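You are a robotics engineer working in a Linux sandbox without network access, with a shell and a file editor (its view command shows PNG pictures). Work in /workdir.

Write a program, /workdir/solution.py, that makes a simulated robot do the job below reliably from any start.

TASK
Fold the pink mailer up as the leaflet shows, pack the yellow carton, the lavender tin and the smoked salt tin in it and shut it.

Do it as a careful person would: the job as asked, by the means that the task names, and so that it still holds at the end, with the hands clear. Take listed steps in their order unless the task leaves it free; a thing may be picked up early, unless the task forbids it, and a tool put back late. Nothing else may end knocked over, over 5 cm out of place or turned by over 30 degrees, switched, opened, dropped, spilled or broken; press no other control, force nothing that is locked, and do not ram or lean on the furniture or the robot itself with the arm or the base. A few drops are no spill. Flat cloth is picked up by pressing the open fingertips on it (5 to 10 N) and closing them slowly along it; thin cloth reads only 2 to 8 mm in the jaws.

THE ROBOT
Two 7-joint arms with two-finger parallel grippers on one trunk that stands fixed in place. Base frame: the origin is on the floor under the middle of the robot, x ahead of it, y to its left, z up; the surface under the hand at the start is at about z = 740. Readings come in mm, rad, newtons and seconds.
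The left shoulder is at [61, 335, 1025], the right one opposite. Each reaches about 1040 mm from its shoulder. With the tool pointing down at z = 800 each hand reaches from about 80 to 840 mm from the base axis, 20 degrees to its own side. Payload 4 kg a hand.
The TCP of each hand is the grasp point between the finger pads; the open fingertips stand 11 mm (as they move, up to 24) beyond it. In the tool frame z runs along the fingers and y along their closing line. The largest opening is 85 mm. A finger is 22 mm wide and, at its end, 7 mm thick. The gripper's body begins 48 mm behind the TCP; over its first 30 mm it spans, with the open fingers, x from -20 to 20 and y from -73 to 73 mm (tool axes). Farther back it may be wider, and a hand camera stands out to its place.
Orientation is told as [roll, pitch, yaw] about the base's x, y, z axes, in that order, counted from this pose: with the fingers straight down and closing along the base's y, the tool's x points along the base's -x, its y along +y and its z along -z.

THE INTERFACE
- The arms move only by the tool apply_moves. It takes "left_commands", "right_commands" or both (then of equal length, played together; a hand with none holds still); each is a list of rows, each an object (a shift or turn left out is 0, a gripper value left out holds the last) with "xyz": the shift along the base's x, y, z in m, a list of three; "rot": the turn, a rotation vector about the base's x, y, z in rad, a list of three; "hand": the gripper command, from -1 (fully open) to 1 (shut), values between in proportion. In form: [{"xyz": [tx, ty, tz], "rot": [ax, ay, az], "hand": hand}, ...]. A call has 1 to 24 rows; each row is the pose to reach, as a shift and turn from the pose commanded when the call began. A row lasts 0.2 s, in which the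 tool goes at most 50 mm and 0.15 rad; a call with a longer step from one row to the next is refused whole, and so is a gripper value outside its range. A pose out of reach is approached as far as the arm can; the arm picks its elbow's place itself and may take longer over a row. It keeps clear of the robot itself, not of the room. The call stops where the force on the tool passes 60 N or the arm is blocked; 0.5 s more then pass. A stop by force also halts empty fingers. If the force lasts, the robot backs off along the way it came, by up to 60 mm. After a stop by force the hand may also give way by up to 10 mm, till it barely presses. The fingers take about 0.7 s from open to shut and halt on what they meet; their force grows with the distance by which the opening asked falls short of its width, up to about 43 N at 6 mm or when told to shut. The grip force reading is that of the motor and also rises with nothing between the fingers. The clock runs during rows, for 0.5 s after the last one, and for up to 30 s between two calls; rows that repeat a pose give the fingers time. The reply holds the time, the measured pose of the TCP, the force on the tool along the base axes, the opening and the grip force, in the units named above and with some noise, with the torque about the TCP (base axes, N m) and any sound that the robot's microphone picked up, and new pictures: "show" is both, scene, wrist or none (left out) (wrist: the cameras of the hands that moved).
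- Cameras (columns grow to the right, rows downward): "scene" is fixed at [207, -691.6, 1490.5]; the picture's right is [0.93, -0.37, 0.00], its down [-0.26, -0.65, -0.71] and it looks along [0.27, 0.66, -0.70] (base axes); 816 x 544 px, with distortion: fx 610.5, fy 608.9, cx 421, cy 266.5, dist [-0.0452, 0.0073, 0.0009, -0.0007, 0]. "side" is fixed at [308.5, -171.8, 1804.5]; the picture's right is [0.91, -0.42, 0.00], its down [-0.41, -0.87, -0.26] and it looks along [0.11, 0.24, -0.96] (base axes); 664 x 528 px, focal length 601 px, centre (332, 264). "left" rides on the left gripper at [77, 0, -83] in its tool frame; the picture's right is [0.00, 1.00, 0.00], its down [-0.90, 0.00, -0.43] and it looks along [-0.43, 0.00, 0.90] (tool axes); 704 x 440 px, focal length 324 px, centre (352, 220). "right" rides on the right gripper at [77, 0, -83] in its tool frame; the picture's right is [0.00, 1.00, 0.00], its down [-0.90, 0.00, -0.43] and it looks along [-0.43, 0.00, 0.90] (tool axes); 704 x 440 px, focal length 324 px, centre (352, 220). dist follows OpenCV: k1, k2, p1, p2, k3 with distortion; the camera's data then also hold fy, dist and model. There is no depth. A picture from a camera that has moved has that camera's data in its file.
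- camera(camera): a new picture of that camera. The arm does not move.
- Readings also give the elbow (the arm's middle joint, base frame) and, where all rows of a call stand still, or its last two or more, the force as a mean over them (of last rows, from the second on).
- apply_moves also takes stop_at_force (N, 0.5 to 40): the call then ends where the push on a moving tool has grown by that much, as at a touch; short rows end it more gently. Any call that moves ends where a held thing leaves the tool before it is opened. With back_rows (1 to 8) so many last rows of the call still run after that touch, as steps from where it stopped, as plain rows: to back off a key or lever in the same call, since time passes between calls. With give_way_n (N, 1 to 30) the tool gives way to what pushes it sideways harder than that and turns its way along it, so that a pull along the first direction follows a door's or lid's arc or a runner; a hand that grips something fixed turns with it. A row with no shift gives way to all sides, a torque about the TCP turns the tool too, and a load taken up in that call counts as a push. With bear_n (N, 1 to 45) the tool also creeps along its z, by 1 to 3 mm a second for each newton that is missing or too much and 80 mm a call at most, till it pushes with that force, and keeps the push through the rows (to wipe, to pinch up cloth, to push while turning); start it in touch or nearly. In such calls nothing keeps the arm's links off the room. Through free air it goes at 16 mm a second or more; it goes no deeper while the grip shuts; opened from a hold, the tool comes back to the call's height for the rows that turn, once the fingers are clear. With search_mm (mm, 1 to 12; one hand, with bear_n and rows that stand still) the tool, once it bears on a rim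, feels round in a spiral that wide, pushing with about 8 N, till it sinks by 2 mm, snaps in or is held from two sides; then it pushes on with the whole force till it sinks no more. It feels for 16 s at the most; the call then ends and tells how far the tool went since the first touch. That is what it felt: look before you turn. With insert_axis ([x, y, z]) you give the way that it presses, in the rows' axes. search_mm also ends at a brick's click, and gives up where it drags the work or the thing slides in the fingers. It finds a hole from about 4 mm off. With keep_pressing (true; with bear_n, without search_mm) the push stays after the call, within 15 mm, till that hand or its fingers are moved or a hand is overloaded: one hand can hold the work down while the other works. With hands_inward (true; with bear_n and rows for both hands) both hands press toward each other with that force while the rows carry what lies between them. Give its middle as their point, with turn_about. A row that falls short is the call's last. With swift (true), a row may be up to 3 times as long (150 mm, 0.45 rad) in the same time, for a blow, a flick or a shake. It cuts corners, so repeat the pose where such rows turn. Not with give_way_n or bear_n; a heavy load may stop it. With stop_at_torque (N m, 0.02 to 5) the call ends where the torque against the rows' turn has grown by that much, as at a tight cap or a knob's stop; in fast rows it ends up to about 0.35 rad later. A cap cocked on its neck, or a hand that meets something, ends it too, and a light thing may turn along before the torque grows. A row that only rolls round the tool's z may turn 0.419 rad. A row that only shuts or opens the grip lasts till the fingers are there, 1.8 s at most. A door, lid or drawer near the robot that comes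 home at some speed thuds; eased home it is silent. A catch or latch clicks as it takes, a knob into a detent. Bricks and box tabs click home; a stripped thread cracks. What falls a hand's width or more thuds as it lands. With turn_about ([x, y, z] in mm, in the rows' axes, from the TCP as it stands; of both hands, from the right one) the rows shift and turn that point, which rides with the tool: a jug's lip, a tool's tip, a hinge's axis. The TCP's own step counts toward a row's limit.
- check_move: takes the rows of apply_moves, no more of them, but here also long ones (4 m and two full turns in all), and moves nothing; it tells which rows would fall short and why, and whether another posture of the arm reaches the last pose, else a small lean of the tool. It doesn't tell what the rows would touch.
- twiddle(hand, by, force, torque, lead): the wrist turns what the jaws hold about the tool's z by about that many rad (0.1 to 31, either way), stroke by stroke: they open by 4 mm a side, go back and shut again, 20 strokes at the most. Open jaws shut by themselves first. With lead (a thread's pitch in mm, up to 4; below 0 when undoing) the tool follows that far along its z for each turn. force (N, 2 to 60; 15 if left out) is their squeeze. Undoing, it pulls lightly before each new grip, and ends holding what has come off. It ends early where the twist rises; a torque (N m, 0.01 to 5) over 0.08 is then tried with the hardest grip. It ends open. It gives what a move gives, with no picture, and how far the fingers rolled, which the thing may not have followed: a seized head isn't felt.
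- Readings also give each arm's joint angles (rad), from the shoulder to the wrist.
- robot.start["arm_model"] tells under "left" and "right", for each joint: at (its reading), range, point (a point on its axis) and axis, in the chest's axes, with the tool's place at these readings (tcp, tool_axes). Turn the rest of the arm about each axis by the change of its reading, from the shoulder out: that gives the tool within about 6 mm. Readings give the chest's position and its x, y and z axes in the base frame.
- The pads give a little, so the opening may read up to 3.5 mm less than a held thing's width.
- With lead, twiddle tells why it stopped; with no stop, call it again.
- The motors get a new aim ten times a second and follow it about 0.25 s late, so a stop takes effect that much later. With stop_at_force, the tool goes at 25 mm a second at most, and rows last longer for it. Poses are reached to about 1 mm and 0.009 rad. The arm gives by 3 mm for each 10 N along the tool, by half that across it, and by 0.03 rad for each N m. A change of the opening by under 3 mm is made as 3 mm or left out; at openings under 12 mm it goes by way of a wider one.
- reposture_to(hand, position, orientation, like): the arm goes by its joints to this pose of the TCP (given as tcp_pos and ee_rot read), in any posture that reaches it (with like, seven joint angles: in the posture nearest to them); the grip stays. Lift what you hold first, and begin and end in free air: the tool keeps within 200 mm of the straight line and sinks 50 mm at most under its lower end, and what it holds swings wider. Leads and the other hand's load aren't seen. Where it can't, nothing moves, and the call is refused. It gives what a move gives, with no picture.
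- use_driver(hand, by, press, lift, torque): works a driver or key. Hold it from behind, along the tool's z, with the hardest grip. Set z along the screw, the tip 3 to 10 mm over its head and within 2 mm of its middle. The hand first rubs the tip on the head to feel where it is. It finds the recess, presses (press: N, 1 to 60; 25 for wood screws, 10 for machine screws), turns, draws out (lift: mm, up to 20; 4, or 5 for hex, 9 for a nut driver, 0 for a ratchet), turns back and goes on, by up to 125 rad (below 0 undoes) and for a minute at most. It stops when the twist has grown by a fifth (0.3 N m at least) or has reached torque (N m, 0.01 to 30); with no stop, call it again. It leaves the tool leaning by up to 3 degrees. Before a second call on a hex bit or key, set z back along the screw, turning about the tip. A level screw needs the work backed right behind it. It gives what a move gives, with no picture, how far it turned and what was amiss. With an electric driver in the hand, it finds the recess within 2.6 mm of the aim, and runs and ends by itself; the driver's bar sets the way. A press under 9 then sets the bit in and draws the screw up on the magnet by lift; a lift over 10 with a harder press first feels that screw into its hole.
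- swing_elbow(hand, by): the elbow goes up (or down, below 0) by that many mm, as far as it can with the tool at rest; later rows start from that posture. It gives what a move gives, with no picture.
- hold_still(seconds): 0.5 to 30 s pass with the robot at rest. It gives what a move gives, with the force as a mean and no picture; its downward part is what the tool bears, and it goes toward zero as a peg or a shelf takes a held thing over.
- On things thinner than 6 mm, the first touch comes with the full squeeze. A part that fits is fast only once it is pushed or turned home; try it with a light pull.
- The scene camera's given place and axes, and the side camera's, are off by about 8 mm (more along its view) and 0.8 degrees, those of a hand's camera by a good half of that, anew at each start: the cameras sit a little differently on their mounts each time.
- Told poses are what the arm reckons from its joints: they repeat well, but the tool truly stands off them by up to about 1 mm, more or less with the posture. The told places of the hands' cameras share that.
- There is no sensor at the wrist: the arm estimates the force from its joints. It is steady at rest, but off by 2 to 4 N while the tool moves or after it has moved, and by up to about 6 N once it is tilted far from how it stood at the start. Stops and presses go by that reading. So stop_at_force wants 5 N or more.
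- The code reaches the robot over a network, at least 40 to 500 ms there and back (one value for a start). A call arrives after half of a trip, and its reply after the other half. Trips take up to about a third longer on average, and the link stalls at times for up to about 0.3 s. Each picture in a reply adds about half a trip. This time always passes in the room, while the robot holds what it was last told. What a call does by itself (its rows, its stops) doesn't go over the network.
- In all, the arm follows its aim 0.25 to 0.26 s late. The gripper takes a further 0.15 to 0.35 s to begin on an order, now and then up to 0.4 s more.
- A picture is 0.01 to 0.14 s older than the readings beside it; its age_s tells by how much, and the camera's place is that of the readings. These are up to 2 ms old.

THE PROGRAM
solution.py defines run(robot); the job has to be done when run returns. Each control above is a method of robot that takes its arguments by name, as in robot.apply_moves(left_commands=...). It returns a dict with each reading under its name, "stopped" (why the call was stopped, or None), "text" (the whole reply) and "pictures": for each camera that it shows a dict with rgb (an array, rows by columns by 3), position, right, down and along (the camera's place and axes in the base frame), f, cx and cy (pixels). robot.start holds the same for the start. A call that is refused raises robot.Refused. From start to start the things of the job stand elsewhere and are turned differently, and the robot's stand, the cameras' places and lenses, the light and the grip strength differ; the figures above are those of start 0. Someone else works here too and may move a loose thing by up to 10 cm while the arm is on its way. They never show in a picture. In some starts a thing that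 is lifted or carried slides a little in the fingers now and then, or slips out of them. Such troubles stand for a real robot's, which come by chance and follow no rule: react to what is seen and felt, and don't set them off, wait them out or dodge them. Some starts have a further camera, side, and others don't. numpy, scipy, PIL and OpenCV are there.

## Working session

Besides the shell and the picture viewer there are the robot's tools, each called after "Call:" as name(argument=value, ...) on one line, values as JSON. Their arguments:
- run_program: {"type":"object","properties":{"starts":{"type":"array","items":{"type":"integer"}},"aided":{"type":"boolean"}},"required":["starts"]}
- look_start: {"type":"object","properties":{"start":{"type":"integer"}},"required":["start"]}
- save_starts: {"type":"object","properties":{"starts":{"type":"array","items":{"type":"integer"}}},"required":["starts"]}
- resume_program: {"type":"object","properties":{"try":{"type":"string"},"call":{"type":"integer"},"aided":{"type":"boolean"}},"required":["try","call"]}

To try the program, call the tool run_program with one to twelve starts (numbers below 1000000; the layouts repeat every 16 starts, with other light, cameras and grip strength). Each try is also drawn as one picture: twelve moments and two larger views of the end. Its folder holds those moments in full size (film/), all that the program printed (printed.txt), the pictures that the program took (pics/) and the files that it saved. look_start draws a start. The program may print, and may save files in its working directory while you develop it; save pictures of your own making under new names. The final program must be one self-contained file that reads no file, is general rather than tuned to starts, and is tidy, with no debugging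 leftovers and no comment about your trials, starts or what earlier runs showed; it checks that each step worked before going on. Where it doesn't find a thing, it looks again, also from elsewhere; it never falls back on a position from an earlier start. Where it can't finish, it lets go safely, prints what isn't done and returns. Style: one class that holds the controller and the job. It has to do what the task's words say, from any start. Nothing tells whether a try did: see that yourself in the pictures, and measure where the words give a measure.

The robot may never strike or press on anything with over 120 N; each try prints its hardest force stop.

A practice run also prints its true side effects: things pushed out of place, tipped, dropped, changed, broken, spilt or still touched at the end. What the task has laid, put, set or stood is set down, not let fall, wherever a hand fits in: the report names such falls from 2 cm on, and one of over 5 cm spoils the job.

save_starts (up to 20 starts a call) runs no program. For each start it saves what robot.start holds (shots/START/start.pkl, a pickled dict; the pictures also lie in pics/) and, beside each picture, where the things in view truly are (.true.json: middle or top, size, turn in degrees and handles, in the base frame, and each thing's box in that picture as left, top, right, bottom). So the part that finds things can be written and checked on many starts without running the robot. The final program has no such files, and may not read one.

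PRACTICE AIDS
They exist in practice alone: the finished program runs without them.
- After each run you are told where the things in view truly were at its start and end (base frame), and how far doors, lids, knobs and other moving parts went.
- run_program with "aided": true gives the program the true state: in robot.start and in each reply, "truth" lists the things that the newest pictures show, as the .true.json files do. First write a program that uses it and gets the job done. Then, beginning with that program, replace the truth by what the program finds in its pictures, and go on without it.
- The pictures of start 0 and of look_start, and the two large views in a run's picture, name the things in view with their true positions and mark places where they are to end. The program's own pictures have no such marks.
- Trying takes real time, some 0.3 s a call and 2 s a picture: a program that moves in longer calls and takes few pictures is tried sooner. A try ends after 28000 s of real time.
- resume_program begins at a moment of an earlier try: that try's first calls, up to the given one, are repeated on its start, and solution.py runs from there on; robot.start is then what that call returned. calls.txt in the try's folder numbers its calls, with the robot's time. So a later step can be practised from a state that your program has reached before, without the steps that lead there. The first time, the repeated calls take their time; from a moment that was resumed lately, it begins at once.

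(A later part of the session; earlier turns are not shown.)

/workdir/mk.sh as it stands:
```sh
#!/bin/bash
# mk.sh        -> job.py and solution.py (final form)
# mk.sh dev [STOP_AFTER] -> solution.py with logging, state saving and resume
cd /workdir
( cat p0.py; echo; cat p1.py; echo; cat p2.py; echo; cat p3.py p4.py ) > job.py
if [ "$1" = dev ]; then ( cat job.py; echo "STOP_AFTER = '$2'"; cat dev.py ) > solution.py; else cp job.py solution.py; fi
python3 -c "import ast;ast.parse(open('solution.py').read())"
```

```bash
cd /workdir && cat p3.py
```

```text
    # ---------------------------------------------------------------- finding the things and room to work

    def find_blank(self, views):
        for _ in range(2):
            place = self.rough_place(views, 'blank')
            if place is not None:
                self.model.update(zip(POSE, place))
                self.model['yaw'] = wrap(self.model['yaw'] + 90) - 90
                return True
            views = [self.picture(hand) for hand in SIDES] + self.room_pictures()
        return False

    def take_posture(self, waypoints):
        """Brings both arms to their waypoints with the elbows outward, nearer to the shoulder if need be."""
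        waiting = dict(waypoints)
        for nearer in (0.0, 0.0, 0.12, 0.25):
            for hand, (tcp, axes, opening) in list(waiting.items()):
                position = tcp + nearer * (np.array([250, -330 * SIDES[hand], tcp[2]]) - tcp)
                try:
                    self.take(self.robot.reposture_to(
                        hand=hand, position=position.tolist(), like=[-0.4, 0.5, -1.0, 1.45, 0.45, 1.4, 2.5],
                        orientation=Rotation.from_matrix(axes @ TOOL_DOWN).as_euler('xyz').tolist()))
                except self.robot.Refused:
                    continue
                self.resync()
                del waiting[hand]
        if waiting:
            raise RuntimeError('an arm cannot take its working posture')

    def keep_posture(self):
        """Sets an arm right, high over the table, whose wrist has flipped or whose elbow has swung inward."""
        for hand, s in SIDES.items():
            angles = self.reply[hand + '_joint angles']
            if angles[2] > 0.2 or angles[5] < 0:
                high = self.in_base((400, self.model['y'] - 280 * s, 330), TOOL_DOWN, 30)
                self.go(**{hand: [self.lookout(hand, 250), high]})
                self.take_posture({hand: high})
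                self.go(hold=1, **{hand: [self.lookout(hand, 250), self.lookout(hand)]})

    def survey(self):
        """Finds the blank, the tray and the items, and measures how the hand cameras sit on their mounts."""
        room = [self.make_view(name, picture) for name, picture in self.reply.get('pictures', {}).items()]
        seen = self.find_blank(room)
        for _ in range(3):
            x, y = np.array([self.model['x'], self.model['y']]) + 78 * polar(self.model['yaw'] + 90) if seen else (450, 200)
            over = {hand: self.in_base((x - 40, y - 150 * s, 225), TOOL_DOWN, 30) for hand, s in SIDES.items()}
            self.take_posture(over)
            views = []
            for ways in (over,
                         {hand: self.in_base((x + 20, y - 130 * s, 170), lean((1, 0), 0, (1, 0)), 30)
                          for hand, s in SIDES.items()},
                         {hand: self.in_base((x - 40, y - 170 * s, 130), lean((0, -s), 25, (0, s)), 30)
                          for hand, s in SIDES.items()}):
                self.go(hold=1, **ways)
                views += [self.picture(hand) for hand in SIDES]
            seen = self.find_blank(views)
            if not seen:
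                continue
            model = self.match_silhouette(views, self.model, dict(x=6, y=6, yaw=2))[0]
            model = self.match_edges(views, model, {'x': 30, 'y': 30, 'yaw': 10, **MOUNT}, (20, 16, 12, 9, 6, 4, 3, 3))
            if min(self.edge_support([view], model)[1].mean() for view in views) < 0.55:
                continue
            self.model = model
            self.resync()
            self.span = panel_corners(model)[..., 0].min(), panel_corners(model)[..., 0].max()
            self.find_tray(room + views)
            return
        raise RuntimeError('the flat mailer was not found')

    def find_tray(self, views):
        for y in (None, -150, -350):
            if y:
                self.go(right=self.in_base((480, y, 260), TOOL_DOWN, 30), hold=1)
                views = [self.picture('right')] + self.room_pictures()
            self.tray = self.rough_place(views, 'tray')
            if self.tray is not None:
                for name in ITEMS:
                    place = self.rough_place(views, name, self.tray)
                    self.items[name] = self.tray if place is None else place
                return
        raise RuntimeError('the tray was not found')

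    def work_place(self, before, behind, beside):
        """A pose for the mailer, square to the robot, with this much free table before and behind the middle
        of its floor and beside it toward the tray."""
        x = min(max(425, self.span[0] + before), self.span[1] - behind)
        y = 230
        flap = np.array([(u, -v) for u in (-60, 0, 60) for v in np.linspace(0, beside - 15, 12)])
        walls = np.array([(u, -140) for u in range(-120, 230, 20)])
        while self.tray_gap(np.vstack([flap, walls]) + (x, y)) < 15:
            y += 3
        return dict(x=x, y=y, yaw=-90.0)

    def slide_to(self, goal, grip, **other):
        """Slides the mailer to a pose, round the tray; grip names the hand and gives its waypoint."""
        start, way = self.model, []
        for part in np.linspace(0, 1, 7)[1:]:
            self.model = {**start, **{key: start[key] + part * (goal[key] - start[key]) for key in POSE}}
            if part < 1:
                self.model['x'] -= max(panel_corners(self.model)[..., 0].max() - self.span[1], 0)
                while self.tray_gap(panel_corners(self.model)[..., :2].reshape(-1, 2)) < 25:
                    self.model['y'] += 5
            way.append(grip[1]())
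        self.go(step=30, hold=1, **{grip[0]: way}, **{hand: [make()] for hand, make in other.items()})

    # ---------------------------------------------------------------- ways of holding the mailer

    def pinch(self, hand, opening=0.0, y=-54.0, z=27.0):
        """The waypoint with the fingers on both faces of the front wall."""
        s = SIDES[hand]
        return self.at((s * (32 + (z - 27) * 0.4), y, z), lean((s, 0), 22, (-s, 0)), opening)

    def pinch_front(self, hand):
        y = -54 - 33 * polar(self.model['front'])[0]
        self.go(**{hand: [self.pinch(hand, 50, y - 4, 125), self.pinch(hand, 50, y, 80)]})
        self.go(step=30, hold=3, **{hand: [self.pinch(hand, 50, y), self.pinch(hand)]})
        if not 1 < self.gap(hand) < 6:
            raise RuntimeError('the front wall is not in the fingers')
        self.model['front'] = 90.0

    def free_front(self, hand, rest):
        """Opens the pinch, following the front wall as it springs back to about its rest angle."""
        y = -54 - 27 * polar(rest)[0]
        self.go(step=6, **{hand: [self.pinch(hand, 30, (y - 54) / 2)] + [self.pinch(hand, 50, y)] * 2})
        self.go(**{hand: self.pinch(hand, 50, y, 110)})
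        self.model['front'] = rest

    def side_grip(self, hand, opening=0.0, z=25.0, y=-13.0, x=84.5):
        """The waypoint with the fingers astride a double side wall."""
        return self.at((SIDES[hand] * x, y, z), lean((0, -1), 6, (0, -1)), opening)

    def grip_side(self, hand, y=-13.0):
        self.go(**{hand: [self.side_grip(hand, 30, 105, y - 12), self.side_grip(hand, 30, 26, y)]})
        self.go(hold=3, **{hand: self.side_grip(hand, 0, 26, y)})
        if not 6 < self.gap(hand) < 13:
            raise RuntimeError('the %s wall is not in the fingers' % hand)

    def free_side(self, hand, y=-13.0):
        self.go(**{hand: [self.side_grip(hand, 30, 26, y)] * 3 + [self.side_grip(hand, 30, 105, y - 12)]})

    def slide_back(self):
        """Brings the folded mailer, while its lid stands open, back to its work place if it has been shifted."""
        goal = self.work_place(75, 150, 150)
        astray = max(abs(self.model[key] - goal[key]) / limit for key, limit in zip(POSE, (30, 30, 10)))
        if astray > 1 and len(self.locked) == 2 and self.lid_angle() < 20:
            self.grip_side('left', -25)
            self.slide_to(goal, ('left', lambda: self.side_grip('left', 0, 26, -25)), right=lambda: self.lookout('right', 250))
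            self.free_side('left', -25)
            self.inspect()

    def on_flap(self, hand, z):
        """The waypoint with the open fingertips over the flat side flap."""
        s = SIDES[hand]
        return self.touch((s * (190 + max(z, 0) / 12), 0, z), -EZ, lean((s, 0), 30, (-s, 0)), 66)

    def hold_flap(self, hand):
        self.go(**{hand: self.on_flap(hand, 25)})
        self.press(hand, self.on_flap(hand, -13))

    def on_floor(self, hand, z):
        """The waypoint with the open fingertips over the mailer's floor, in front of the standing lid."""
        y = np.interp(z, (25, 70, 110), (-10, -30, -50))
        return self.touch((17 * SIDES[hand], y, z), -EZ, lean((0, -1), 16, (0, -1)), 56)

    def on_rim(self, z):
        """The waypoint with the left hand's open fingertips over the top of the left wall."""
        return self.at((np.interp(z, (70, 100, 205), (-93, -105, -135)), 0, z), lean((-1, 0), 22, (-1, 0)), 56)

    def hold_rim(self):
        self.go(left=[self.at((-200, -25, 150), lean((-1, 0), 22, (0, 1)), 56),
                      self.at((-190, 0, 130), lean((-1, 0), 22, (-1, 0)), 56), self.on_rim(100), self.on_rim(70)])
        self.press('left', self.on_rim(53))

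    def free_rim(self):
        self.go(left=[self.on_rim(70), self.on_rim(100), self.at((-190, 0, 130), lean((-1, 0), 22, (-1, 0)), 30),
                      self.at((-200, -25, 150), lean((-1, 0), 22, (0, 1)), 30)])

    # ---------------------------------------------------------------- front and back wall

    def raise_front(self):
        """One hand holds the floor down; a finger of the other lifts the front wall by its edge, gets
        under it and pushes it over."""
        pusher = 'right' if self.model['yaw'] > -115 else 'left'
        holder, s = OTHER[pusher], SIDES[pusher]
        holding = turn(EZ, -self.model['yaw']) @ lean((0, s), 30, (-1, 0))

        def hold(y, z):
            return self.touch((-20 * s, y, z), -EZ, holding)

        def finger(out, z):
            return self.at((45 * s, -65 - out, z), lean((1, 0), 0, (0, 1)))

        self.go(**{holder: [self.aim[holder], hold(33, 40)], pusher: [finger(70, 130), finger(70, 110)]})
        self.press(holder, hold(33, -17))
        self.confirm(pusher)
        self.go(step=30, **{pusher: [finger(70, 20), finger(70, -1)]})
        self.go(step=6, hold=1, **{holder: hold(28, -17), pusher: finger(47, -1)})
        lift = [47 * polar(a) for a in range(5, 46, 5)] + [75 * polar(45), (70, 1), (58, 1)]
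        self.go(step=15, **{pusher: [finger(*p) for p in lift]})
        over = (49, 1), (44, 10), (39, 20), (32, 28), (20, 34), (0, 36), (-20, 36), (-30, 34)
        self.go(step=10, hold=1, **{pusher: [finger(*p) for p in over]})
        self.go(step=14, **{pusher: [finger(*p) for p in ((-20, 40), (0, 45), (22, 48))]})
        self.go(**{pusher: finger(40, 130), holder: [hold(33, 30), hold(33, 110)]})
        self.model['front'] = 75.0

    def lid_edge(self, back):
        """The waypoint with the left finger behind the far edge of the lid, at this angle of the back wall."""
        y, z = 218 * polar(back)
        return self.at((-20, y + 68, z - 23.5), lean((1, 0), 0, (1, 0)))

    def raise_back(self):
        """The right hand takes the front wall, slides the blank to a free place and tips the floor up against
        the back wall, which the left holds down.  The left then gets under the lid and lifts it."""
        self.pinch_front('right')
        self.slide_to(self.work_place(60, 302, 230), ('right', lambda: self.pinch('right')),
                      left=lambda: self.lookout('left'))
        self.confirm('left')

        def hold(z):
            return self.touch((-45, 95, z), -EZ, lean((-1, 0.35), 31, (0, 1)))

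        def tipped(angle):
            y, z = 108 * polar(angle)
            return self.at((32, 54 - y, z + 27), lean((1, 0), 22, (-1, 0)))

        behind = self.at((-20, 290, 150), lean((1, 0), 0, (1, 0)))
        if self.model['back'] < 12:
            self.go(left=[self.at((-110, 95, 110), lean((-1, 0.35), 31, (0, 1))), hold(40)])
            self.press('left', hold(-14))
            self.go(right=[tipped(a) for a in range(7, 78, 7)], hold=2)
            self.go(right=[tipped(a) for a in (70, 60, 50, 42)])
            aside = self.at((-200, 130, 145), lean((-1, 0.35), 31, (0, 1)))
            self.go(left=[self.at((-60, 100, 45), lean((-1, 0.35), 31, (0, 1))), aside], step=40)
            self.go(right=[tipped(a) for a in (35, 25, 15, 8, 3, 0)],
                    left=[aside, aside, self.at((-120, 230, 190), lean((-1, 0), 10, (1, 1))), behind])
        else:
            self.go(left=[self.at((-120, 230, 190), lean((-1, 0), 10, (1, 0))), behind])
        self.go(left=[self.lid_edge(a) for a in (min(max(self.model['back'], 28) - 6, 22), *range(29, 100, 7), 104)], hold=3)
        self.go(left=[self.lid_edge(a) for a in (95, 85, 75, 65, 55)] + [self.at((-20, 210, 230), lean((1, 0), 0, (1, 0)))])
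        self.model['back'] = 38.0
        self.slide_to(self.work_place(75, 190, 268), ('right', lambda: self.pinch('right')),
                      left=lambda: self.lookout('left', 200))
        self.free_front('right', 52.0)

    def on_wall(self, end, x, angle, radius, axes):
        """The waypoint with a fingertip on the outside of the back (end 1) or front (end -1) wall."""
        along, inward = polar(angle) * (end, 1), polar(angle + 90) * (end, 1)
        return self.touch((x, *((54 * end, 1.5) + radius * along - 1.5 * inward)), (0, *inward), axes)

    def set_back(self):
        """Folds the back wall right over and holds it there, so that it springs back to upright."""
        axes = lean((0, 1), 8, (1, 0))
        rest = self.model['back']
        self.hold_flap('right')
        self.confirm('left')
        y, z = 220 * polar(rest - 4)
        start = [self.at((-190, 70 + y / 2, 200), lean((-1, 0), 10, (1, 0))),
                 self.at((-20, y + 72, max(z + 60, 190)), lean((1, 0), 0, (1, 0)))]
        face = (108, 195), (116, 195), (124, 195), (130, 195), (133, 150), (135, 100), (137, 56)
        self.go(left=start + [self.lid_edge(a) for a in np.linspace(min(rest - 4, 90), 98, 9)]
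                + [self.on_wall(1, -10, *f, axes) for f in face])
        self.go(left=self.at((-10, 8, 30), axes))
        self.bear_down('left', [self.at((-10, y, z), axes) for y, z in ((3, 19), (2, 14), (1, 9.5), (2, 5), (4, 1))])
        self.wait(10)
        face = (160, 47), (150, 50), (137, 54), (135, 100), (133, 150), (130, 195), (122, 195), (114, 195), (106, 195)
        self.go(left=[self.on_wall(1, -10, *f, axes) for f in face] + [self.lid_edge(a) for a in range(100, 74, -5)]
                + [self.at((-200, 135, 180), lean((-1, 0), 20, (1, 0)))])
        self.go(right=self.on_flap('right', 60))
        self.model['back'] = 95.0

    def set_front(self):
        """Folds the front wall right over and holds it there, so that it springs back to upright."""
        axes = lean((0, -1), 8, (-1, 0))
        self.hold_flap('left')
        self.confirm('right')
        way = [self.at(p, axes) for p in ((150, -125, 110), (25, -125, 90), (25, -122, 28), (25, -90, 34))]
        self.go(right=way + [self.on_wall(-1, 25, *f, axes) for f in ((100, 48), (120, 52), (135, 52))], step=30)
        self.go(right=[self.on_wall(-1, 25, *f, axes) for f in ((148, 51), (160, 47), (172, 46))], hold=1)
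        self.wait(10)
        face = (160, 47), (150, 50), (135, 52), (120, 52), (100, 50), (90, 48), (80, 48), (70, 48)
        self.go(right=[self.on_wall(-1, 25, *f, axes) for f in face], step=10)
        self.go(right=self.at((40, -95, 110), axes), left=self.on_flap('left', 60))
        self.model['front'] = 92.0

    # ---------------------------------------------------------------- ears and side walls

    def fold_ears(self, hand):
        """The other hand holds the floor; a finger swings each ear of this side well past square."""
        s, holder = SIDES[hand], OTHER[hand]
        self.go(**{holder: [self.on_floor(holder, z) for z in (110, 70, 25)]})
        self.press(holder, self.on_floor(holder, -9))
        self.confirm(hand)
        square = lean((s, 0), 50, (0, -1))
        self.go(**{hand: self.at((s * 175, -60, 100), square)})
        for end, name in ((-1, hand + ' front ear'), (1, hand + ' back ear')):
            def finger(angle, radius=33.0, z=13.0):
                x, y = radius * polar(angle)
                axes = lean((s, end * np.interp(angle, (-30, 60), (0, -0.25))), 50, (0, -1))
                return self.at((s * (84.5 + x), end * (56 - y), z), axes)

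            if self.model[name] >= EAR_FOLDED:
                continue
            way = [self.at((s * 170, -120, 60), square)] if end < 0 else [self.at((s * 165, 0, 25), square)]
            way += [self.at((s * 160, end * 118, 16), square), finger(-76, 60)]
            self.go(hold=5, **{hand: way + [finger(a, np.interp(a, (-60, -15), (44, 33))) for a in range(-60, 136, 15)]})
            self.go(**{hand: [finger(a) for a in (115, 95, 75, 55)] + [finger(45, 55, 20), self.at((s * 160, 0, 25), square)]})
            self.model[name] = 86.0
        self.go(**{hand: self.at((s * 185, -15, 100), lean((s, 0), 40, (0, -1))),
                   holder: [self.on_floor(holder, z) for z in (25, 70, 110)]})

    def lift_flap(self, hand, pivot, tilt):
        """The holding hand tilts the mailer about a line pivot mm to its side, a finger gets under the raised
        side flap and creases it by standing it up once."""
        s, holder = SIDES[hand], OTHER[hand]
        axes = lean((s, 0), 55, (-s, 0))
        level = self.aim[holder]
        yaw = turn(EZ, self.model['yaw'])
        line, roll = yaw @ (-s * pivot, 0, 0) + (self.model['x'], self.model['y'], TABLE), turn(yaw @ EY, -s * tilt)
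        tilted = line + roll @ (level[0] - line), roll @ level[1], 0.0
        self.go(hold=1, **{hand: [self.at((s * 245, -10, 70), axes), self.at((s * 240, -10, 14), axes)],
                           holder: [level, tilted]})
        self.go(**{hand: self.at((s * 192, -10, 13), axes)})
        self.go(step=12, **{holder: level})

        def finger(angle, push):
            return self.at(side_point(s, angle, 7, 6, 34) + (-s * push, -12, 0) - 11 * axes[:, 0], axes)

        way = [finger(a, a / 30) for a in (*range(14, 92, 11), 91, 91)] + [finger(a, -2) for a in (78, 64, 50, 36, 24)]
        self.go(hold=1, **{hand: way + [self.at((s * 235, -12, 50), axes), self.at((s * 215, -12, 120), lean((s, 0), 35, (-s, 0)), 30)]})

    def roll_flap(self, hand):
        """Stands the outer wall up with one open finger and rolls the inner wall over the ears, till the
        fingers squeeze the two walls together."""
        s = SIDES[hand]

        def finger(point, tilt, opening=55.0, offset=6.0):
            axes = turn(EX, 6) @ lean((s, 0), tilt, (0, -1))
            inward = axes[:, 1] * -np.sign(axes[0, 1]) * s
            return self.at(point - inward * (opening / 2 + offset) + (0, -13, 0), axes, opening)

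        def squeeze(kink, along, tilt):
            top = min(0.72 * kink, 92)
            point = side_point(s, 90, top, kink - top, along)
            return finger(point, tilt, (91 - s * point[0]) / polar(tilt)[0], 0)

        kink = np.clip(self.model[hand + ' top'] + self.model[hand + ' inner'], 20, 80)
        start = side_point(s, 24, kink / 2, kink / 2, 44)
        self.go(**{hand: [finger(start + (s * 50, 0, 35), 30), finger(start + (s * 30, 0, -12), 30)]})
        self.go(**{hand: [finger(side_point(s, a, kink / 2, kink / 2, 44), 35) for a in range(24, 91, 6)]})
        self.go(**{hand: [finger(side_point(s, 90, k / 2, k / 2, 44), 39.4 - k / 5) for k in range(30, 91, 10) if k > kink]})
        self.go(hold=1, **{hand: [squeeze(100, 42, 17), squeeze(110, 42, 13), squeeze(120, 42, 9)] + [
            squeeze(k, 24 + k * 0.15, max(0, 56 - k * 0.4)) for k in range(126, 157, 6)]})
        self.go(hold=4, **{hand: [self.side_grip(hand, opening, z, x=min(85, 90.5 - opening / 2))
                                  for opening, z in ((26, 20), (22, 21), (18, 23), (14, 25), (0, 26))]})
        self.go(hold=3, **{hand: [self.side_grip(hand, 0, 24, x=85), self.side_grip(hand, 13, 20, x=84)]})
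        self.go(**{hand: [self.side_grip(hand, 24, 20, x=85)] * 2 + [self.side_grip(hand, 24, 74, x=85)]})

    def lock_side(self, hand):
        """Presses on the top of the double wall; True once its tabs are heard to click into the floor."""
        before = self.clicks
        self.go(hold=3, **{hand: self.side_grip(hand, 0, 74, x=83)})
        for z in (57, 53, 49, 45):
            self.go(step=8, hold=2, **{hand: self.side_grip(hand, 0, z, x=82.5)})
            if self.push(hand) > 32:
                break
        self.go(**{hand: [self.side_grip(hand, 0, 74, x=83), self.side_grip(hand, 30, 105, -25, 100)]})
        return self.clicks > before

    def fold_side(self, hand):
        """Raises an outer side wall and rolls its inner wall in.  The other hand holds the front wall or,
        once that is done, its own side wall."""
        holder, names = OTHER[hand], [hand + part for part in (' outer', ' top', ' inner')]
        if holder in self.locked:
            self.grip_side(holder)
        else:
            self.pinch_front(holder)
            self.slide_to(self.work_place(75, 150, 268), (holder, lambda: self.pinch(holder)),
                          **{hand: lambda: self.lookout(hand)})
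        self.confirm(hand)
        for _ in range(3):
            if self.model[names[0]] > 25:
                break
            self.lift_flap(hand, *((89.5, 7) if holder in self.locked else (213, 8)))
            self.loose |= set(names)
            if not self.look(hand, folds={names[0]: (0, 63)}):
                raise RuntimeError('the mailer is not where it was')
        else:
            raise RuntimeError('the %s flap does not come up' % hand)
        self.roll_flap(hand)
        self.model.update(dict.fromkeys(names, 54.0))
        if self.lock_side(hand):
            self.locked.add(hand)
            self.model.update(dict.fromkeys(names + [hand + ' front ear', hand + ' back ear'], 90.0))
        if holder not in self.locked:
            return self.free_front(holder, 90.0)
        if hand in self.locked:
            self.slide_to(self.work_place(75, 150, 150), (holder, lambda: self.side_grip(holder, 0, 26)),
                          **{hand: lambda: self.lookout(hand)})
        self.free_side(holder)
```

```bash
cd /workdir && cat p4.py dev.py
```

```text
    # ---------------------------------------------------------------- packing

    def grasp_axes(self, name):
        """Tool axes for an item: upright across the carton's ends, or leaning so that a tin can go in by the lid."""
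        place = self.items[name]
        if 'carton' in name:
            too_far = self.stretch('right', self.in_base((*place[:2], 110), TOOL_DOWN)) - 715
            return lean((60, -330) - place[:2], np.clip(too_far / 5.4, 0, 9), polar(wrap(place[2] - 15, 180) + 105))

        def cost(heading):
            axes = lean(polar(heading), 21, polar(heading))
            reach = self.stretch('right', self.in_base((*place[:2], 16), axes, 62))
            fingers = place[:2] + np.outer((-38, 38), axes[:2, 1])
            room = min(np.linalg.norm(fingers - self.items[other][:2], axis=1).min() for other in ITEMS if other != name)
            return abs(heading - 180) / 10 + max(280 - reach, reach - 705, 0) + 3 * max(42 - room, 0)

        heading = self.model['yaw'] - 90 if self.in_mailer(place) else min(range(20, 211, 10), key=cost)
        return lean(polar(heading), 21, polar(heading))

    def within_grasp(self, name):
        """Whether the open fingers fit round an item where it lies in the mailer."""
        x, y = self.to_mailer(self.items[name])
        if 'carton' in name:
            return abs(x) < 14 and y < -10 and abs(wrap(self.items[name][2] - self.model['yaw'], 180)) < 20
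        return abs(x) < 25

    def spot_item(self, name, hand='right'):
        """Measures an item in a new picture of a hand's camera; False if it doesn't show clearly."""
        view = self.picture(hand)
        rough = self.rough_place([view], name, self.items[name])
        if rough is None:
            return False
        place = self.trace_top(view, name, rough)
        self.items[name] = rough if place is None else place
        return place is not None

    def search_item(self, name):
        """Looks for an item from higher up, round its last place and the tray, and with the room's cameras."""
        for x, y in (self.items[name][:2], self.tray[:2], (450, 100), (450, -300)):
            self.go(right=self.in_base((np.clip(x, 350, 600), y - 100, 250), lean((0, -1), 25, (0, 1)), 62), hold=1)
            views = [self.picture(hand) for hand in SIDES]
            for looks in (views, views[1:], self.room_pictures()):
                place = self.rough_place(looks, name, np.array([x, y]))
                if place is not None:
                    self.items[name] = place
                    return
        raise RuntimeError('the %s was not found' % name)

    def pick(self, name):
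        """Comes down on an item, measuring it again at each height, and grips it.  Gives the height of the
        fingertips over the item's bottom."""
        wide, narrow, held, height = (85, 72, 76, 9) if 'carton' in name else (62, 40, 43, 12)
        z, axes, inside = 110, self.grasp_axes(name), self.in_mailer(self.items[name])
        if inside:
            wide = min(wide, narrow + 16)
            self.go(right=self.at((130, -40, 135), lean((0, -1), 10, (0, -1)), wide))
        for _ in range(10):
            aimed = self.items[name]
            if self.in_mailer(aimed) != inside:
                raise RuntimeError('the %s is not where it was' % name)
            over = self.in_base((*aimed[:2], z), axes, wide)
            self.go(right=over if inside else self.round_lid(over), hold=1)
            seen = self.spot_item(name)
            moved = np.linalg.norm(self.items[name][:2] - aimed[:2])
            if seen and z < 50 and moved < 6 and (self.grasp_axes(name)[:, 1] @ axes[:, 1]) ** 2 > 0.97:
                break
            if not seen and moved < 6:
                self.search_item(name)
            z, axes = 42 if seen and moved < 30 else 110, self.grasp_axes(name)
        else:
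            raise RuntimeError('the %s cannot be made out' % name)
        axes = self.grasp_axes(name) if 'carton' in name else axes
        (x, y, _), z = self.items[name], max(self.ground(self.items[name]) - TABLE + height, 13)
        self.go(right=self.in_base((x, y, 38), axes, wide))
        self.go(right=self.in_base((x, y, z), axes, wide), step=10, feel=12)
        self.go(right=self.in_base((x, y, z), axes, narrow), hold=3)
        if self.gap('right') < held:
            raise RuntimeError('the %s is not in the fingers' % name)
        self.load = name, self.aim['right']
        height = z - (self.ground(self.items[name]) - TABLE)
        self.go(right=self.in_base((x, y, height + 38), axes, narrow), step=15)
        return height

    def pack(self, name):
        """Sets the carton down along the front wall, or a tin in the free room behind it."""
        height = self.pick(name)
        carton = 'carton' in name
        second = name == ITEMS[2] and self.to_mailer(self.items[ITEMS[1]])[0] < 0
        x, y, lane, free = (0, -24, -24, 85) if carton else (19 if second else -19, 23, 19, 52)
        axes, grip, gap = lean((0, -1), 0 if carton else 21, (0, -1)), self.aim['right'][2], self.gap('right')

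        def spot(x, y, z, opening=grip):
            return self.at((x, y, height + z), axes, opening)

        if not self.in_mailer(self.items[name]):
            self.go(right=self.round_lid(spot(185, -24, 38)), step=35)
            self.confirm('left')
            self.go(right=[spot(135, lane, 75), spot(x, lane, 75)], step=35)
        if self.gap('right') < gap - 3:
            raise RuntimeError('the %s slipped out of the fingers' % name)
        self.go(right=[spot(x, y - 2 + 4 * carton, 38), spot(x, y, 14)], step=20)
        self.go(right=spot(x, y, 2.5), step=6, hold=1)
        self.load, self.items[name] = None, np.array([*spot(x, y, 0)[0][:2], self.model['yaw']])
        self.set_down.add(name)
        self.go(right=[spot(x, y, 2.5, free)] * 3 + [spot(x, y, 26, free)], step=25)
        self.go(right=[spot(x, min(y, 0), 80, free), self.at((130, -40, 135), axes, 30)])

    def packed(self, name):
        """Whether an item is seen to lie in the mailer.  One that slipped into it counts only where the
        fingers cannot get round it to set it down properly."""
        if not self.spot_item(name, 'left' if self.to_mailer(self.items[name])[0] < -10 else 'right'):
            self.search_item(name)
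        return self.in_mailer(self.items[name]) and (name in self.set_down or not self.within_grasp(name))

    def tin_is_aside(self):
        return self.packed(ITEMS[1]) and abs(self.to_mailer(self.items[ITEMS[1]])[0]) > 40

    def push_tin_aside(self):
        """Pushes the first tin toward the nearer side wall, to make room for the second."""
        x, y = self.to_mailer(self.items[ITEMS[1]])
        if abs(x) > 40:
            return
        s, y, axes = np.sign(x), np.clip(y, 0, 25), lean((0, -1), 21, (0, -1))
        start, end = x - 42 * s, 11 * s
        self.go(right=[self.at(p, axes) for p in ((130, -40, 135), (start, 0, 92), (start, y, 38))])
        self.go(right=self.at((start, y, 13), axes), step=10, feel=12)
        self.go(right=self.at((end, y, 13), axes), step=12, hold=1)
        self.go(right=[self.at(p, axes) for p in ((0, y, 38), (10, 0, 92), (130, -40, 135))])

    # ---------------------------------------------------------------- wings, tuck flap and lid

    def by_lid(self, hand, x, before, along, opening):
        """The waypoint, from the side, with the front fingertip this far before the standing lid and along it."""
        s, tilt = SIDES[hand], turn(EX, self.lid_angle())
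        return self.at((0, 54, 62.5) + tilt @ (s * x, opening / 2 - before, along),
                       tilt @ lean((s, 0), 70, (-s, 0)), opening)

    def lid_angle(self):
        """How far the lid leans forward from upright."""
        return self.model['back'] - 90 + self.model['lid']

    def fold_wing(self, hand):
        """Swings a wing round with one open finger and pinches it flat on the lid, so that it springs back
        to square.  The other hand holds its own side wall."""
        def swing(angle):
            x, before = 36 * polar(angle)
            return self.by_lid(hand, 77.5 + x, before, 52, 54)

        s, name = SIDES[hand], hand + ' wing'
        if hand == 'left':
            self.grip_side('right', -25)
        else:
            self.hold_rim()
        self.confirm(hand)
        shutting = [self.by_lid(hand, x, before, 52, opening) for x, before, opening in ((50, 24, 44), (43, 12, 22))]
        self.go(**{hand: [self.by_lid(hand, 175, -27, 85, 54), self.by_lid(hand, 105, -27, 52, 54)]})
        self.go(hold=2, **{hand: [swing(a) for a in range(-30, 121, 15)] + shutting + [self.by_lid(hand, 42, 8, 52, 13)]})
        if self.model[name] > 60:
            self.wait(3)
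        self.go(step=25, **{hand: shutting[::-1] + [swing(a) for a in (120, 105, 90, 75)] + [
            self.by_lid(hand, 130, 25, 65, 54), self.by_lid(hand, 175, 25, 90, 54)]})
        self.model[name] = 89.0
        if hand == 'left':
            self.free_side('right', -25)
        else:
            self.free_rim()

    def fold_tuck(self):
        """The right hand holds the lid by its flat wing; a left finger bends the tuck flap well past square."""
        axes = lean((-1, 0), 10, (-1, 0))

        def finger(angle, radius=36.0):
            z, y = radius * polar(angle)
            return self.at((0, 54 - y, 166.5 + z), axes)

        self.go(right=[self.by_lid('right', 165, 18, 85, 36), self.by_lid('right', 64, 18, 58, 36)],
                left=[self.at((-190, 60, 240), lean((-1, 0), 20, (0.3, 1))), self.at((-150, 85, 250), axes),
                      self.at((-40, 85, 250), axes)])
        self.model['lid'] -= self.lid_angle()
        self.go(right=self.by_lid('right', 64, 0, 58, 0), hold=3)
        if not 1 < self.gap('right') < 9:
            raise RuntimeError('the lid is not in the fingers')
        self.go(left=[self.at((0, 85, 240), axes), finger(-45, 44)] + [finger(a) for a in range(-22, 119, 20)], step=25, hold=2)
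        self.go(left=[finger(a) for a in (100, 80, 60, 40)] + [self.at((-20, 20, 225), axes), self.at((-170, 0, 225), axes)], step=35)
        self.model['tuck'] = 64.0
        self.go(right=[self.by_lid('right', 64, 18, 58, 36)] * 3 + [self.by_lid('right', 175, 18, 85, 54)])

    def shut_lid(self):
        """One finger leads the lid down while the other bends the tuck flap in behind the front wall."""
        def jaws(back, front):
            y, z = front - back
            fingers = unit((0, -z, y))
            return self.at((35, *(back + front) / 2), np.column_stack([-EX, np.cross(fingers, -EX), fingers]),
                           min(np.hypot(y, z), 85))

        def behind(point, opening=85.0):
            return jaws(point, point - (opening, 0))

        self.hold_rim()
        self.confirm('right')
        rest = lid_point(self.lid_angle(), 88) + (12, 0)
        self.go(right=[self.at((150, 20, 225), lean((1, 0), 25, (-1, 0)), 85), behind(np.array([rest[0], 225]))])
        if self.lid_angle() < 66:
            # The lid goes down till the front finger can pass over the end of the tuck flap, onto its face.
            lowest = np.clip(125 - self.model['tuck'], 58, 70)
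            way = [lid_point(a, 88) for a in np.linspace(self.lid_angle(), lowest, 6)]
            self.go(right=[behind(point) for point in [rest] + way], step=25, hold=1)
            self.go(right=behind(way[-1], 37), step=4, hold=2)
            way = [jaws(lid_point(a, 68), lid_point(a, 104, 114, 24)) for a in (52, 58, 64, 70, 76)]
            self.go(right=way[0], step=6, hold=1)
            if self.gap('right') > 46:
                raise RuntimeError('the tuck flap has caught on a finger')
            self.go(right=way[1:], hold=1)
        self.go(right=behind(lid_point(80, 68), 58), hold=2)
        self.go(right=[behind(lid_point(a, 68), 58) for a in (85, 90, 94, 98)], hold=2)
        self.go(right=[behind(lid_point(90, 68) + (0, z), 58) for z in (5, 25, 90)])
        self.model.update(lid=90.0, tuck=90.0)
        self.free_rim()

    # ---------------------------------------------------------------- the job

    def attempt(self, what, action, done, folds=None):
        """Does a step and looks at the result, till done() holds; folds gives the ranges that it may change."""
        for _ in range(4):
            try:
                self.slide_back()
                action()
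            except RuntimeError as error:
                print('%s: %s' % (what, error))
                self.withdraw()
            self.inspect(folds)
            if done():
                return
        raise RuntimeError(what + ' did not work')

    def fold(self, what, action, least, **others):
        """Attempts a step till the folds in least stand at these angles or more."""
        self.attempt(what, action, lambda: all(self.model[name] >= angle for name, angle in least.items()),
                     {**{name: (0, angle + 42) for name, angle in least.items()}, **others})

    def fold_box(self):
        self.fold('raising the front wall', self.raise_front, {'front': 55})
        self.fold('raising the back wall', self.raise_back, {'back': 28}, front=(30, 100))
        self.fold('setting the back wall', self.set_back, {'back': 88}, **{side + ' back ear': (-63, 0) for side in SIDES})
        self.fold('setting the front wall', self.set_front, {'front': 82}, **{side + ' front ear': (-63, 0) for side in SIDES})
        for side in ('right', 'left'):
            self.fold('folding the %s ears' % side, lambda: self.fold_ears(side),
                      {side + ' front ear': EAR_FOLDED, side + ' back ear': EAR_FOLDED}, front=(70, 105), back=(70, 105))
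        for side in ('right', 'left'):
            self.attempt('folding the %s wall' % side, lambda: self.fold_side(side),
                         lambda: side in self.locked and self.model[side + ' outer'] > 80, {side + ' outer': (20, 97)})
            self.loose -= {name for name in FOLDS if name.startswith(side) and 'wing' not in name}
            self.model.update({side + part: 90.0 for part in (' outer', ' top', ' inner')})
        self.loose.clear()
        self.model.update(front=90.0, back=90.0)

    def pack_box(self):
        for name in ITEMS:
            self.attempt('packing the ' + name, lambda: self.pack(name), lambda: self.packed(name))
            if name == ITEMS[1]:
                self.attempt('making room for the second tin', self.push_tin_aside, self.tin_is_aside)

    def shut_box(self):
        self.fold('folding the left wing', lambda: self.fold_wing('left'), {'left wing': 82}, lid=(-14, 28))
        self.fold('folding the tuck flap', self.fold_tuck, {'tuck': 52}, lid=(-14, 28))
        self.fold('folding the right wing', lambda: self.fold_wing('right'), {'right wing': 82}, lid=(-14, 28))
        self.fold('shutting the lid', self.shut_lid, {'lid': 84}, tuck=(42, 98))

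    def run(self):
        steps = [('finding the things', self.survey), ('folding the mailer', self.fold_box),
                 ('packing it', self.pack_box), ('shutting it', self.shut_box)]
        try:
            while steps:
                steps[0][1]()
                steps.pop(0)
            print('The mailer is folded, packed and shut.')
        except (RuntimeError, self.robot.Refused) as error:
            print('Not done: %s (%s).' % (', '.join(name for name, _ in steps), error))
            self.withdraw()


def run(robot):
    MailerJob(robot).run()
import glob, pickle, time
np.set_printoptions(precision=1, suppress=True, linewidth=200)
NAMES = {'front': 'front wall', 'back': 'back wall', 'lid': 'lid', 'tuck': 'tuck flap', **{'%s %s' % (s, a): '%s %s' % (s, b) for s in SIDES for a, b in (('front ear', 'front ear'), ('back ear', 'back ear'), ('outer', 'outer wall'), ('top', 'wall top'), ('inner', 'inner wall'), ('wing', 'lid wing'))}}
def short(k): return k if ' ' not in k else ''.join(w[0] for w in k.split())
class Stop(Exception): pass
class Dev(MailerJob):
    def __init__(s, robot):
        s.T = {}; s.n = 0; s.skip = None; s.looks = []; s.out = open('log.txt', 'a') if not getattr(robot, 'dry', 0) is True else None
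        super().__init__(robot); s.note(robot.start)
        if robot.start['clock'] > 1:
            for f in sorted(glob.glob('/workdir/runs/*/state_*.pkl'))[::-1]:
                if abs(float(f.split('_')[-1][:-4]) - robot.start['clock']) > 2.5: continue
                d = pickle.load(open(f, 'rb'))
                if all(np.linalg.norm(np.array(d['reply'][h + '_tcp_pos']) - robot.start[h + '_tcp_pos']) < 1.5 for h in SIDES):
                    d.pop('reply'); s.__dict__.update(d); s.saved = set(s.loose), dict(s.model); print('resumed', f, s.skip); break
            else: raise Stop('no state')
    def say(s, *a):
        if s.out: print('[%d %.0fs]' % (s.n, s.reply['clock']), *a, file=s.out, flush=True)
    def note(s, r):
        tr = r.get('truth') or []
        if isinstance(tr, dict): tr = tr.get('things', tr)
        for t in tr: s.T[t['name']] = t
    def take(s, r):
        super().take(r); s.n += 1; s.note(r)
        if r.get('stopped'): s.say('STOP', r['stopped'][:110])
        for l in r['text'].splitlines():
            if l.startswith('heard') or 'out of reach' in l: s.say(l[:130])
    def tip(s, h):
        p, R = s.tool_pose(h); p = p + R[:, 2] * tip_length(min(s.gap(h), 85)); return np.array([*s.to_mailer(p), p[2] - TABLE])
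    def go(s, step=45.0, hold=0, feel=None, **ways):
        try: super().go(step, hold, feel, **ways)
        finally: s.say('  go', *['%s %s F%s o%.1f' % (h[0].upper(), s.tip(h), turn(EZ, -s.model['yaw']) @ s.reply[h + '_contact_force'], s.gap(h)) for h in SIDES])
    def true(s):
        if 'pink mailer' not in s.T: return {}
        m = s.T['pink mailer']; out = dict(x=m['centre'][0], y=m['centre'][1], yaw=m['yaw'])
        out.update({k: s.T['pink mailer ' + n]['now'] for k, n in NAMES.items() if 'pink mailer ' + n in s.T}); return out
    def state(s, m):
        t = s.true(); f = lambda k: '%s=%.0f' % (short(k), m[k]) + ('(%.0f)' % t[k] if k in t and abs(t[k] - m[k]) > (1.5 if k in POSE else 3) else '')
        return ' '.join(f(k) for k in POSE + FOLDS if k in POSE or abs(m[k]) > 0.5 or abs(t.get(k, 0)) > 3)
    def fit_mailer(s, views, model, folds):
        t0 = time.process_time(); m, sup = super().fit_mailer(views, model, folds)
        s.say('LOOK', ''.join(v['name'][0] for v in views), 'sup %.2f cpu %.1f' % (sup, time.process_time() - t0), s.state(m)); s.sup = sup
        s.looks.append(dict(n=s.n, cams=[v['name'] for v in views], model=dict(model), folds=folds, loose=set(s.loose), fit=dict(m), sup=sup, true=s.true(), reply={k: v for k, v in s.reply.items() if k not in ('pictures', 'text', 'truth')}))
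        pickle.dump(s.looks, open('looks.pkl', 'wb')); return m, sup
    def spot_item(s, name, hand='right'):
        ok = super().spot_item(name, hand); t = s.T.get(name)
        s.say('SPOT', name, ok, s.items[name], t and (t['centre'], t['yaw'], t['tilt']))
        s.looks.append(dict(n=s.n, cams=[hand], model=dict(s.model), item=name, place=s.items[name], tray=s.tray, true=t, reply={k: v for k, v in s.reply.items() if k not in ('pictures', 'text', 'truth')}))
        pickle.dump(s.looks, open('looks.pkl', 'wb')); return ok
    def survey(s):
        if s.skip: return
        super().survey(); print('survey %.0fs' % s.reply['clock'], s.state(s.model), 'tray', s.tray); s.say('survey', s.state(s.model), s.items, s.span)
    def attempt(s, what, action, done, folds=None):
        if s.skip and s.skip != what: return
        if s.skip: s.loose, s.model = s.saved
        s.skip = what; s.say('=====', what); n0 = s.n; count = [0]
        if s.out: pickle.dump({k: ({a: b for a, b in v.items() if a != 'pictures'} if k == 'reply' else v) for k, v in s.__dict__.items() if k not in ('robot', 'out', 'looks')}, open('state_%.1f.pkl' % s.reply['clock'], 'wb'))
        s.skip = None; before = s.model.copy()
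        def counted(): count[0] += 1; action()
        try: super().attempt(what, counted, done, folds)
        finally:
            t = s.true(); keys = [k for k in FOLDS if abs(s.model[k] - before[k]) > 8 or abs(t.get(k, s.model[k]) - s.model[k]) > 8]
            print('%d-%d %.0fs %s x%d sup %.2f' % (n0, s.n, s.reply['clock'], what.split(' the ')[-1], count[0], getattr(s, 'sup', 0)), *['%s=%.0f' % (short(k), s.model[k]) + ('(%.0f)' % t[k] if k in t else '') for k in keys])
        if STOP_AFTER and STOP_AFTER in what: raise Stop()
def run(robot):
    try: Dev(robot).run()
    except Stop as e: print('stop', e)
```

```bash
cd /workdir && ./mk.sh dev
```

```text
(no output)
```

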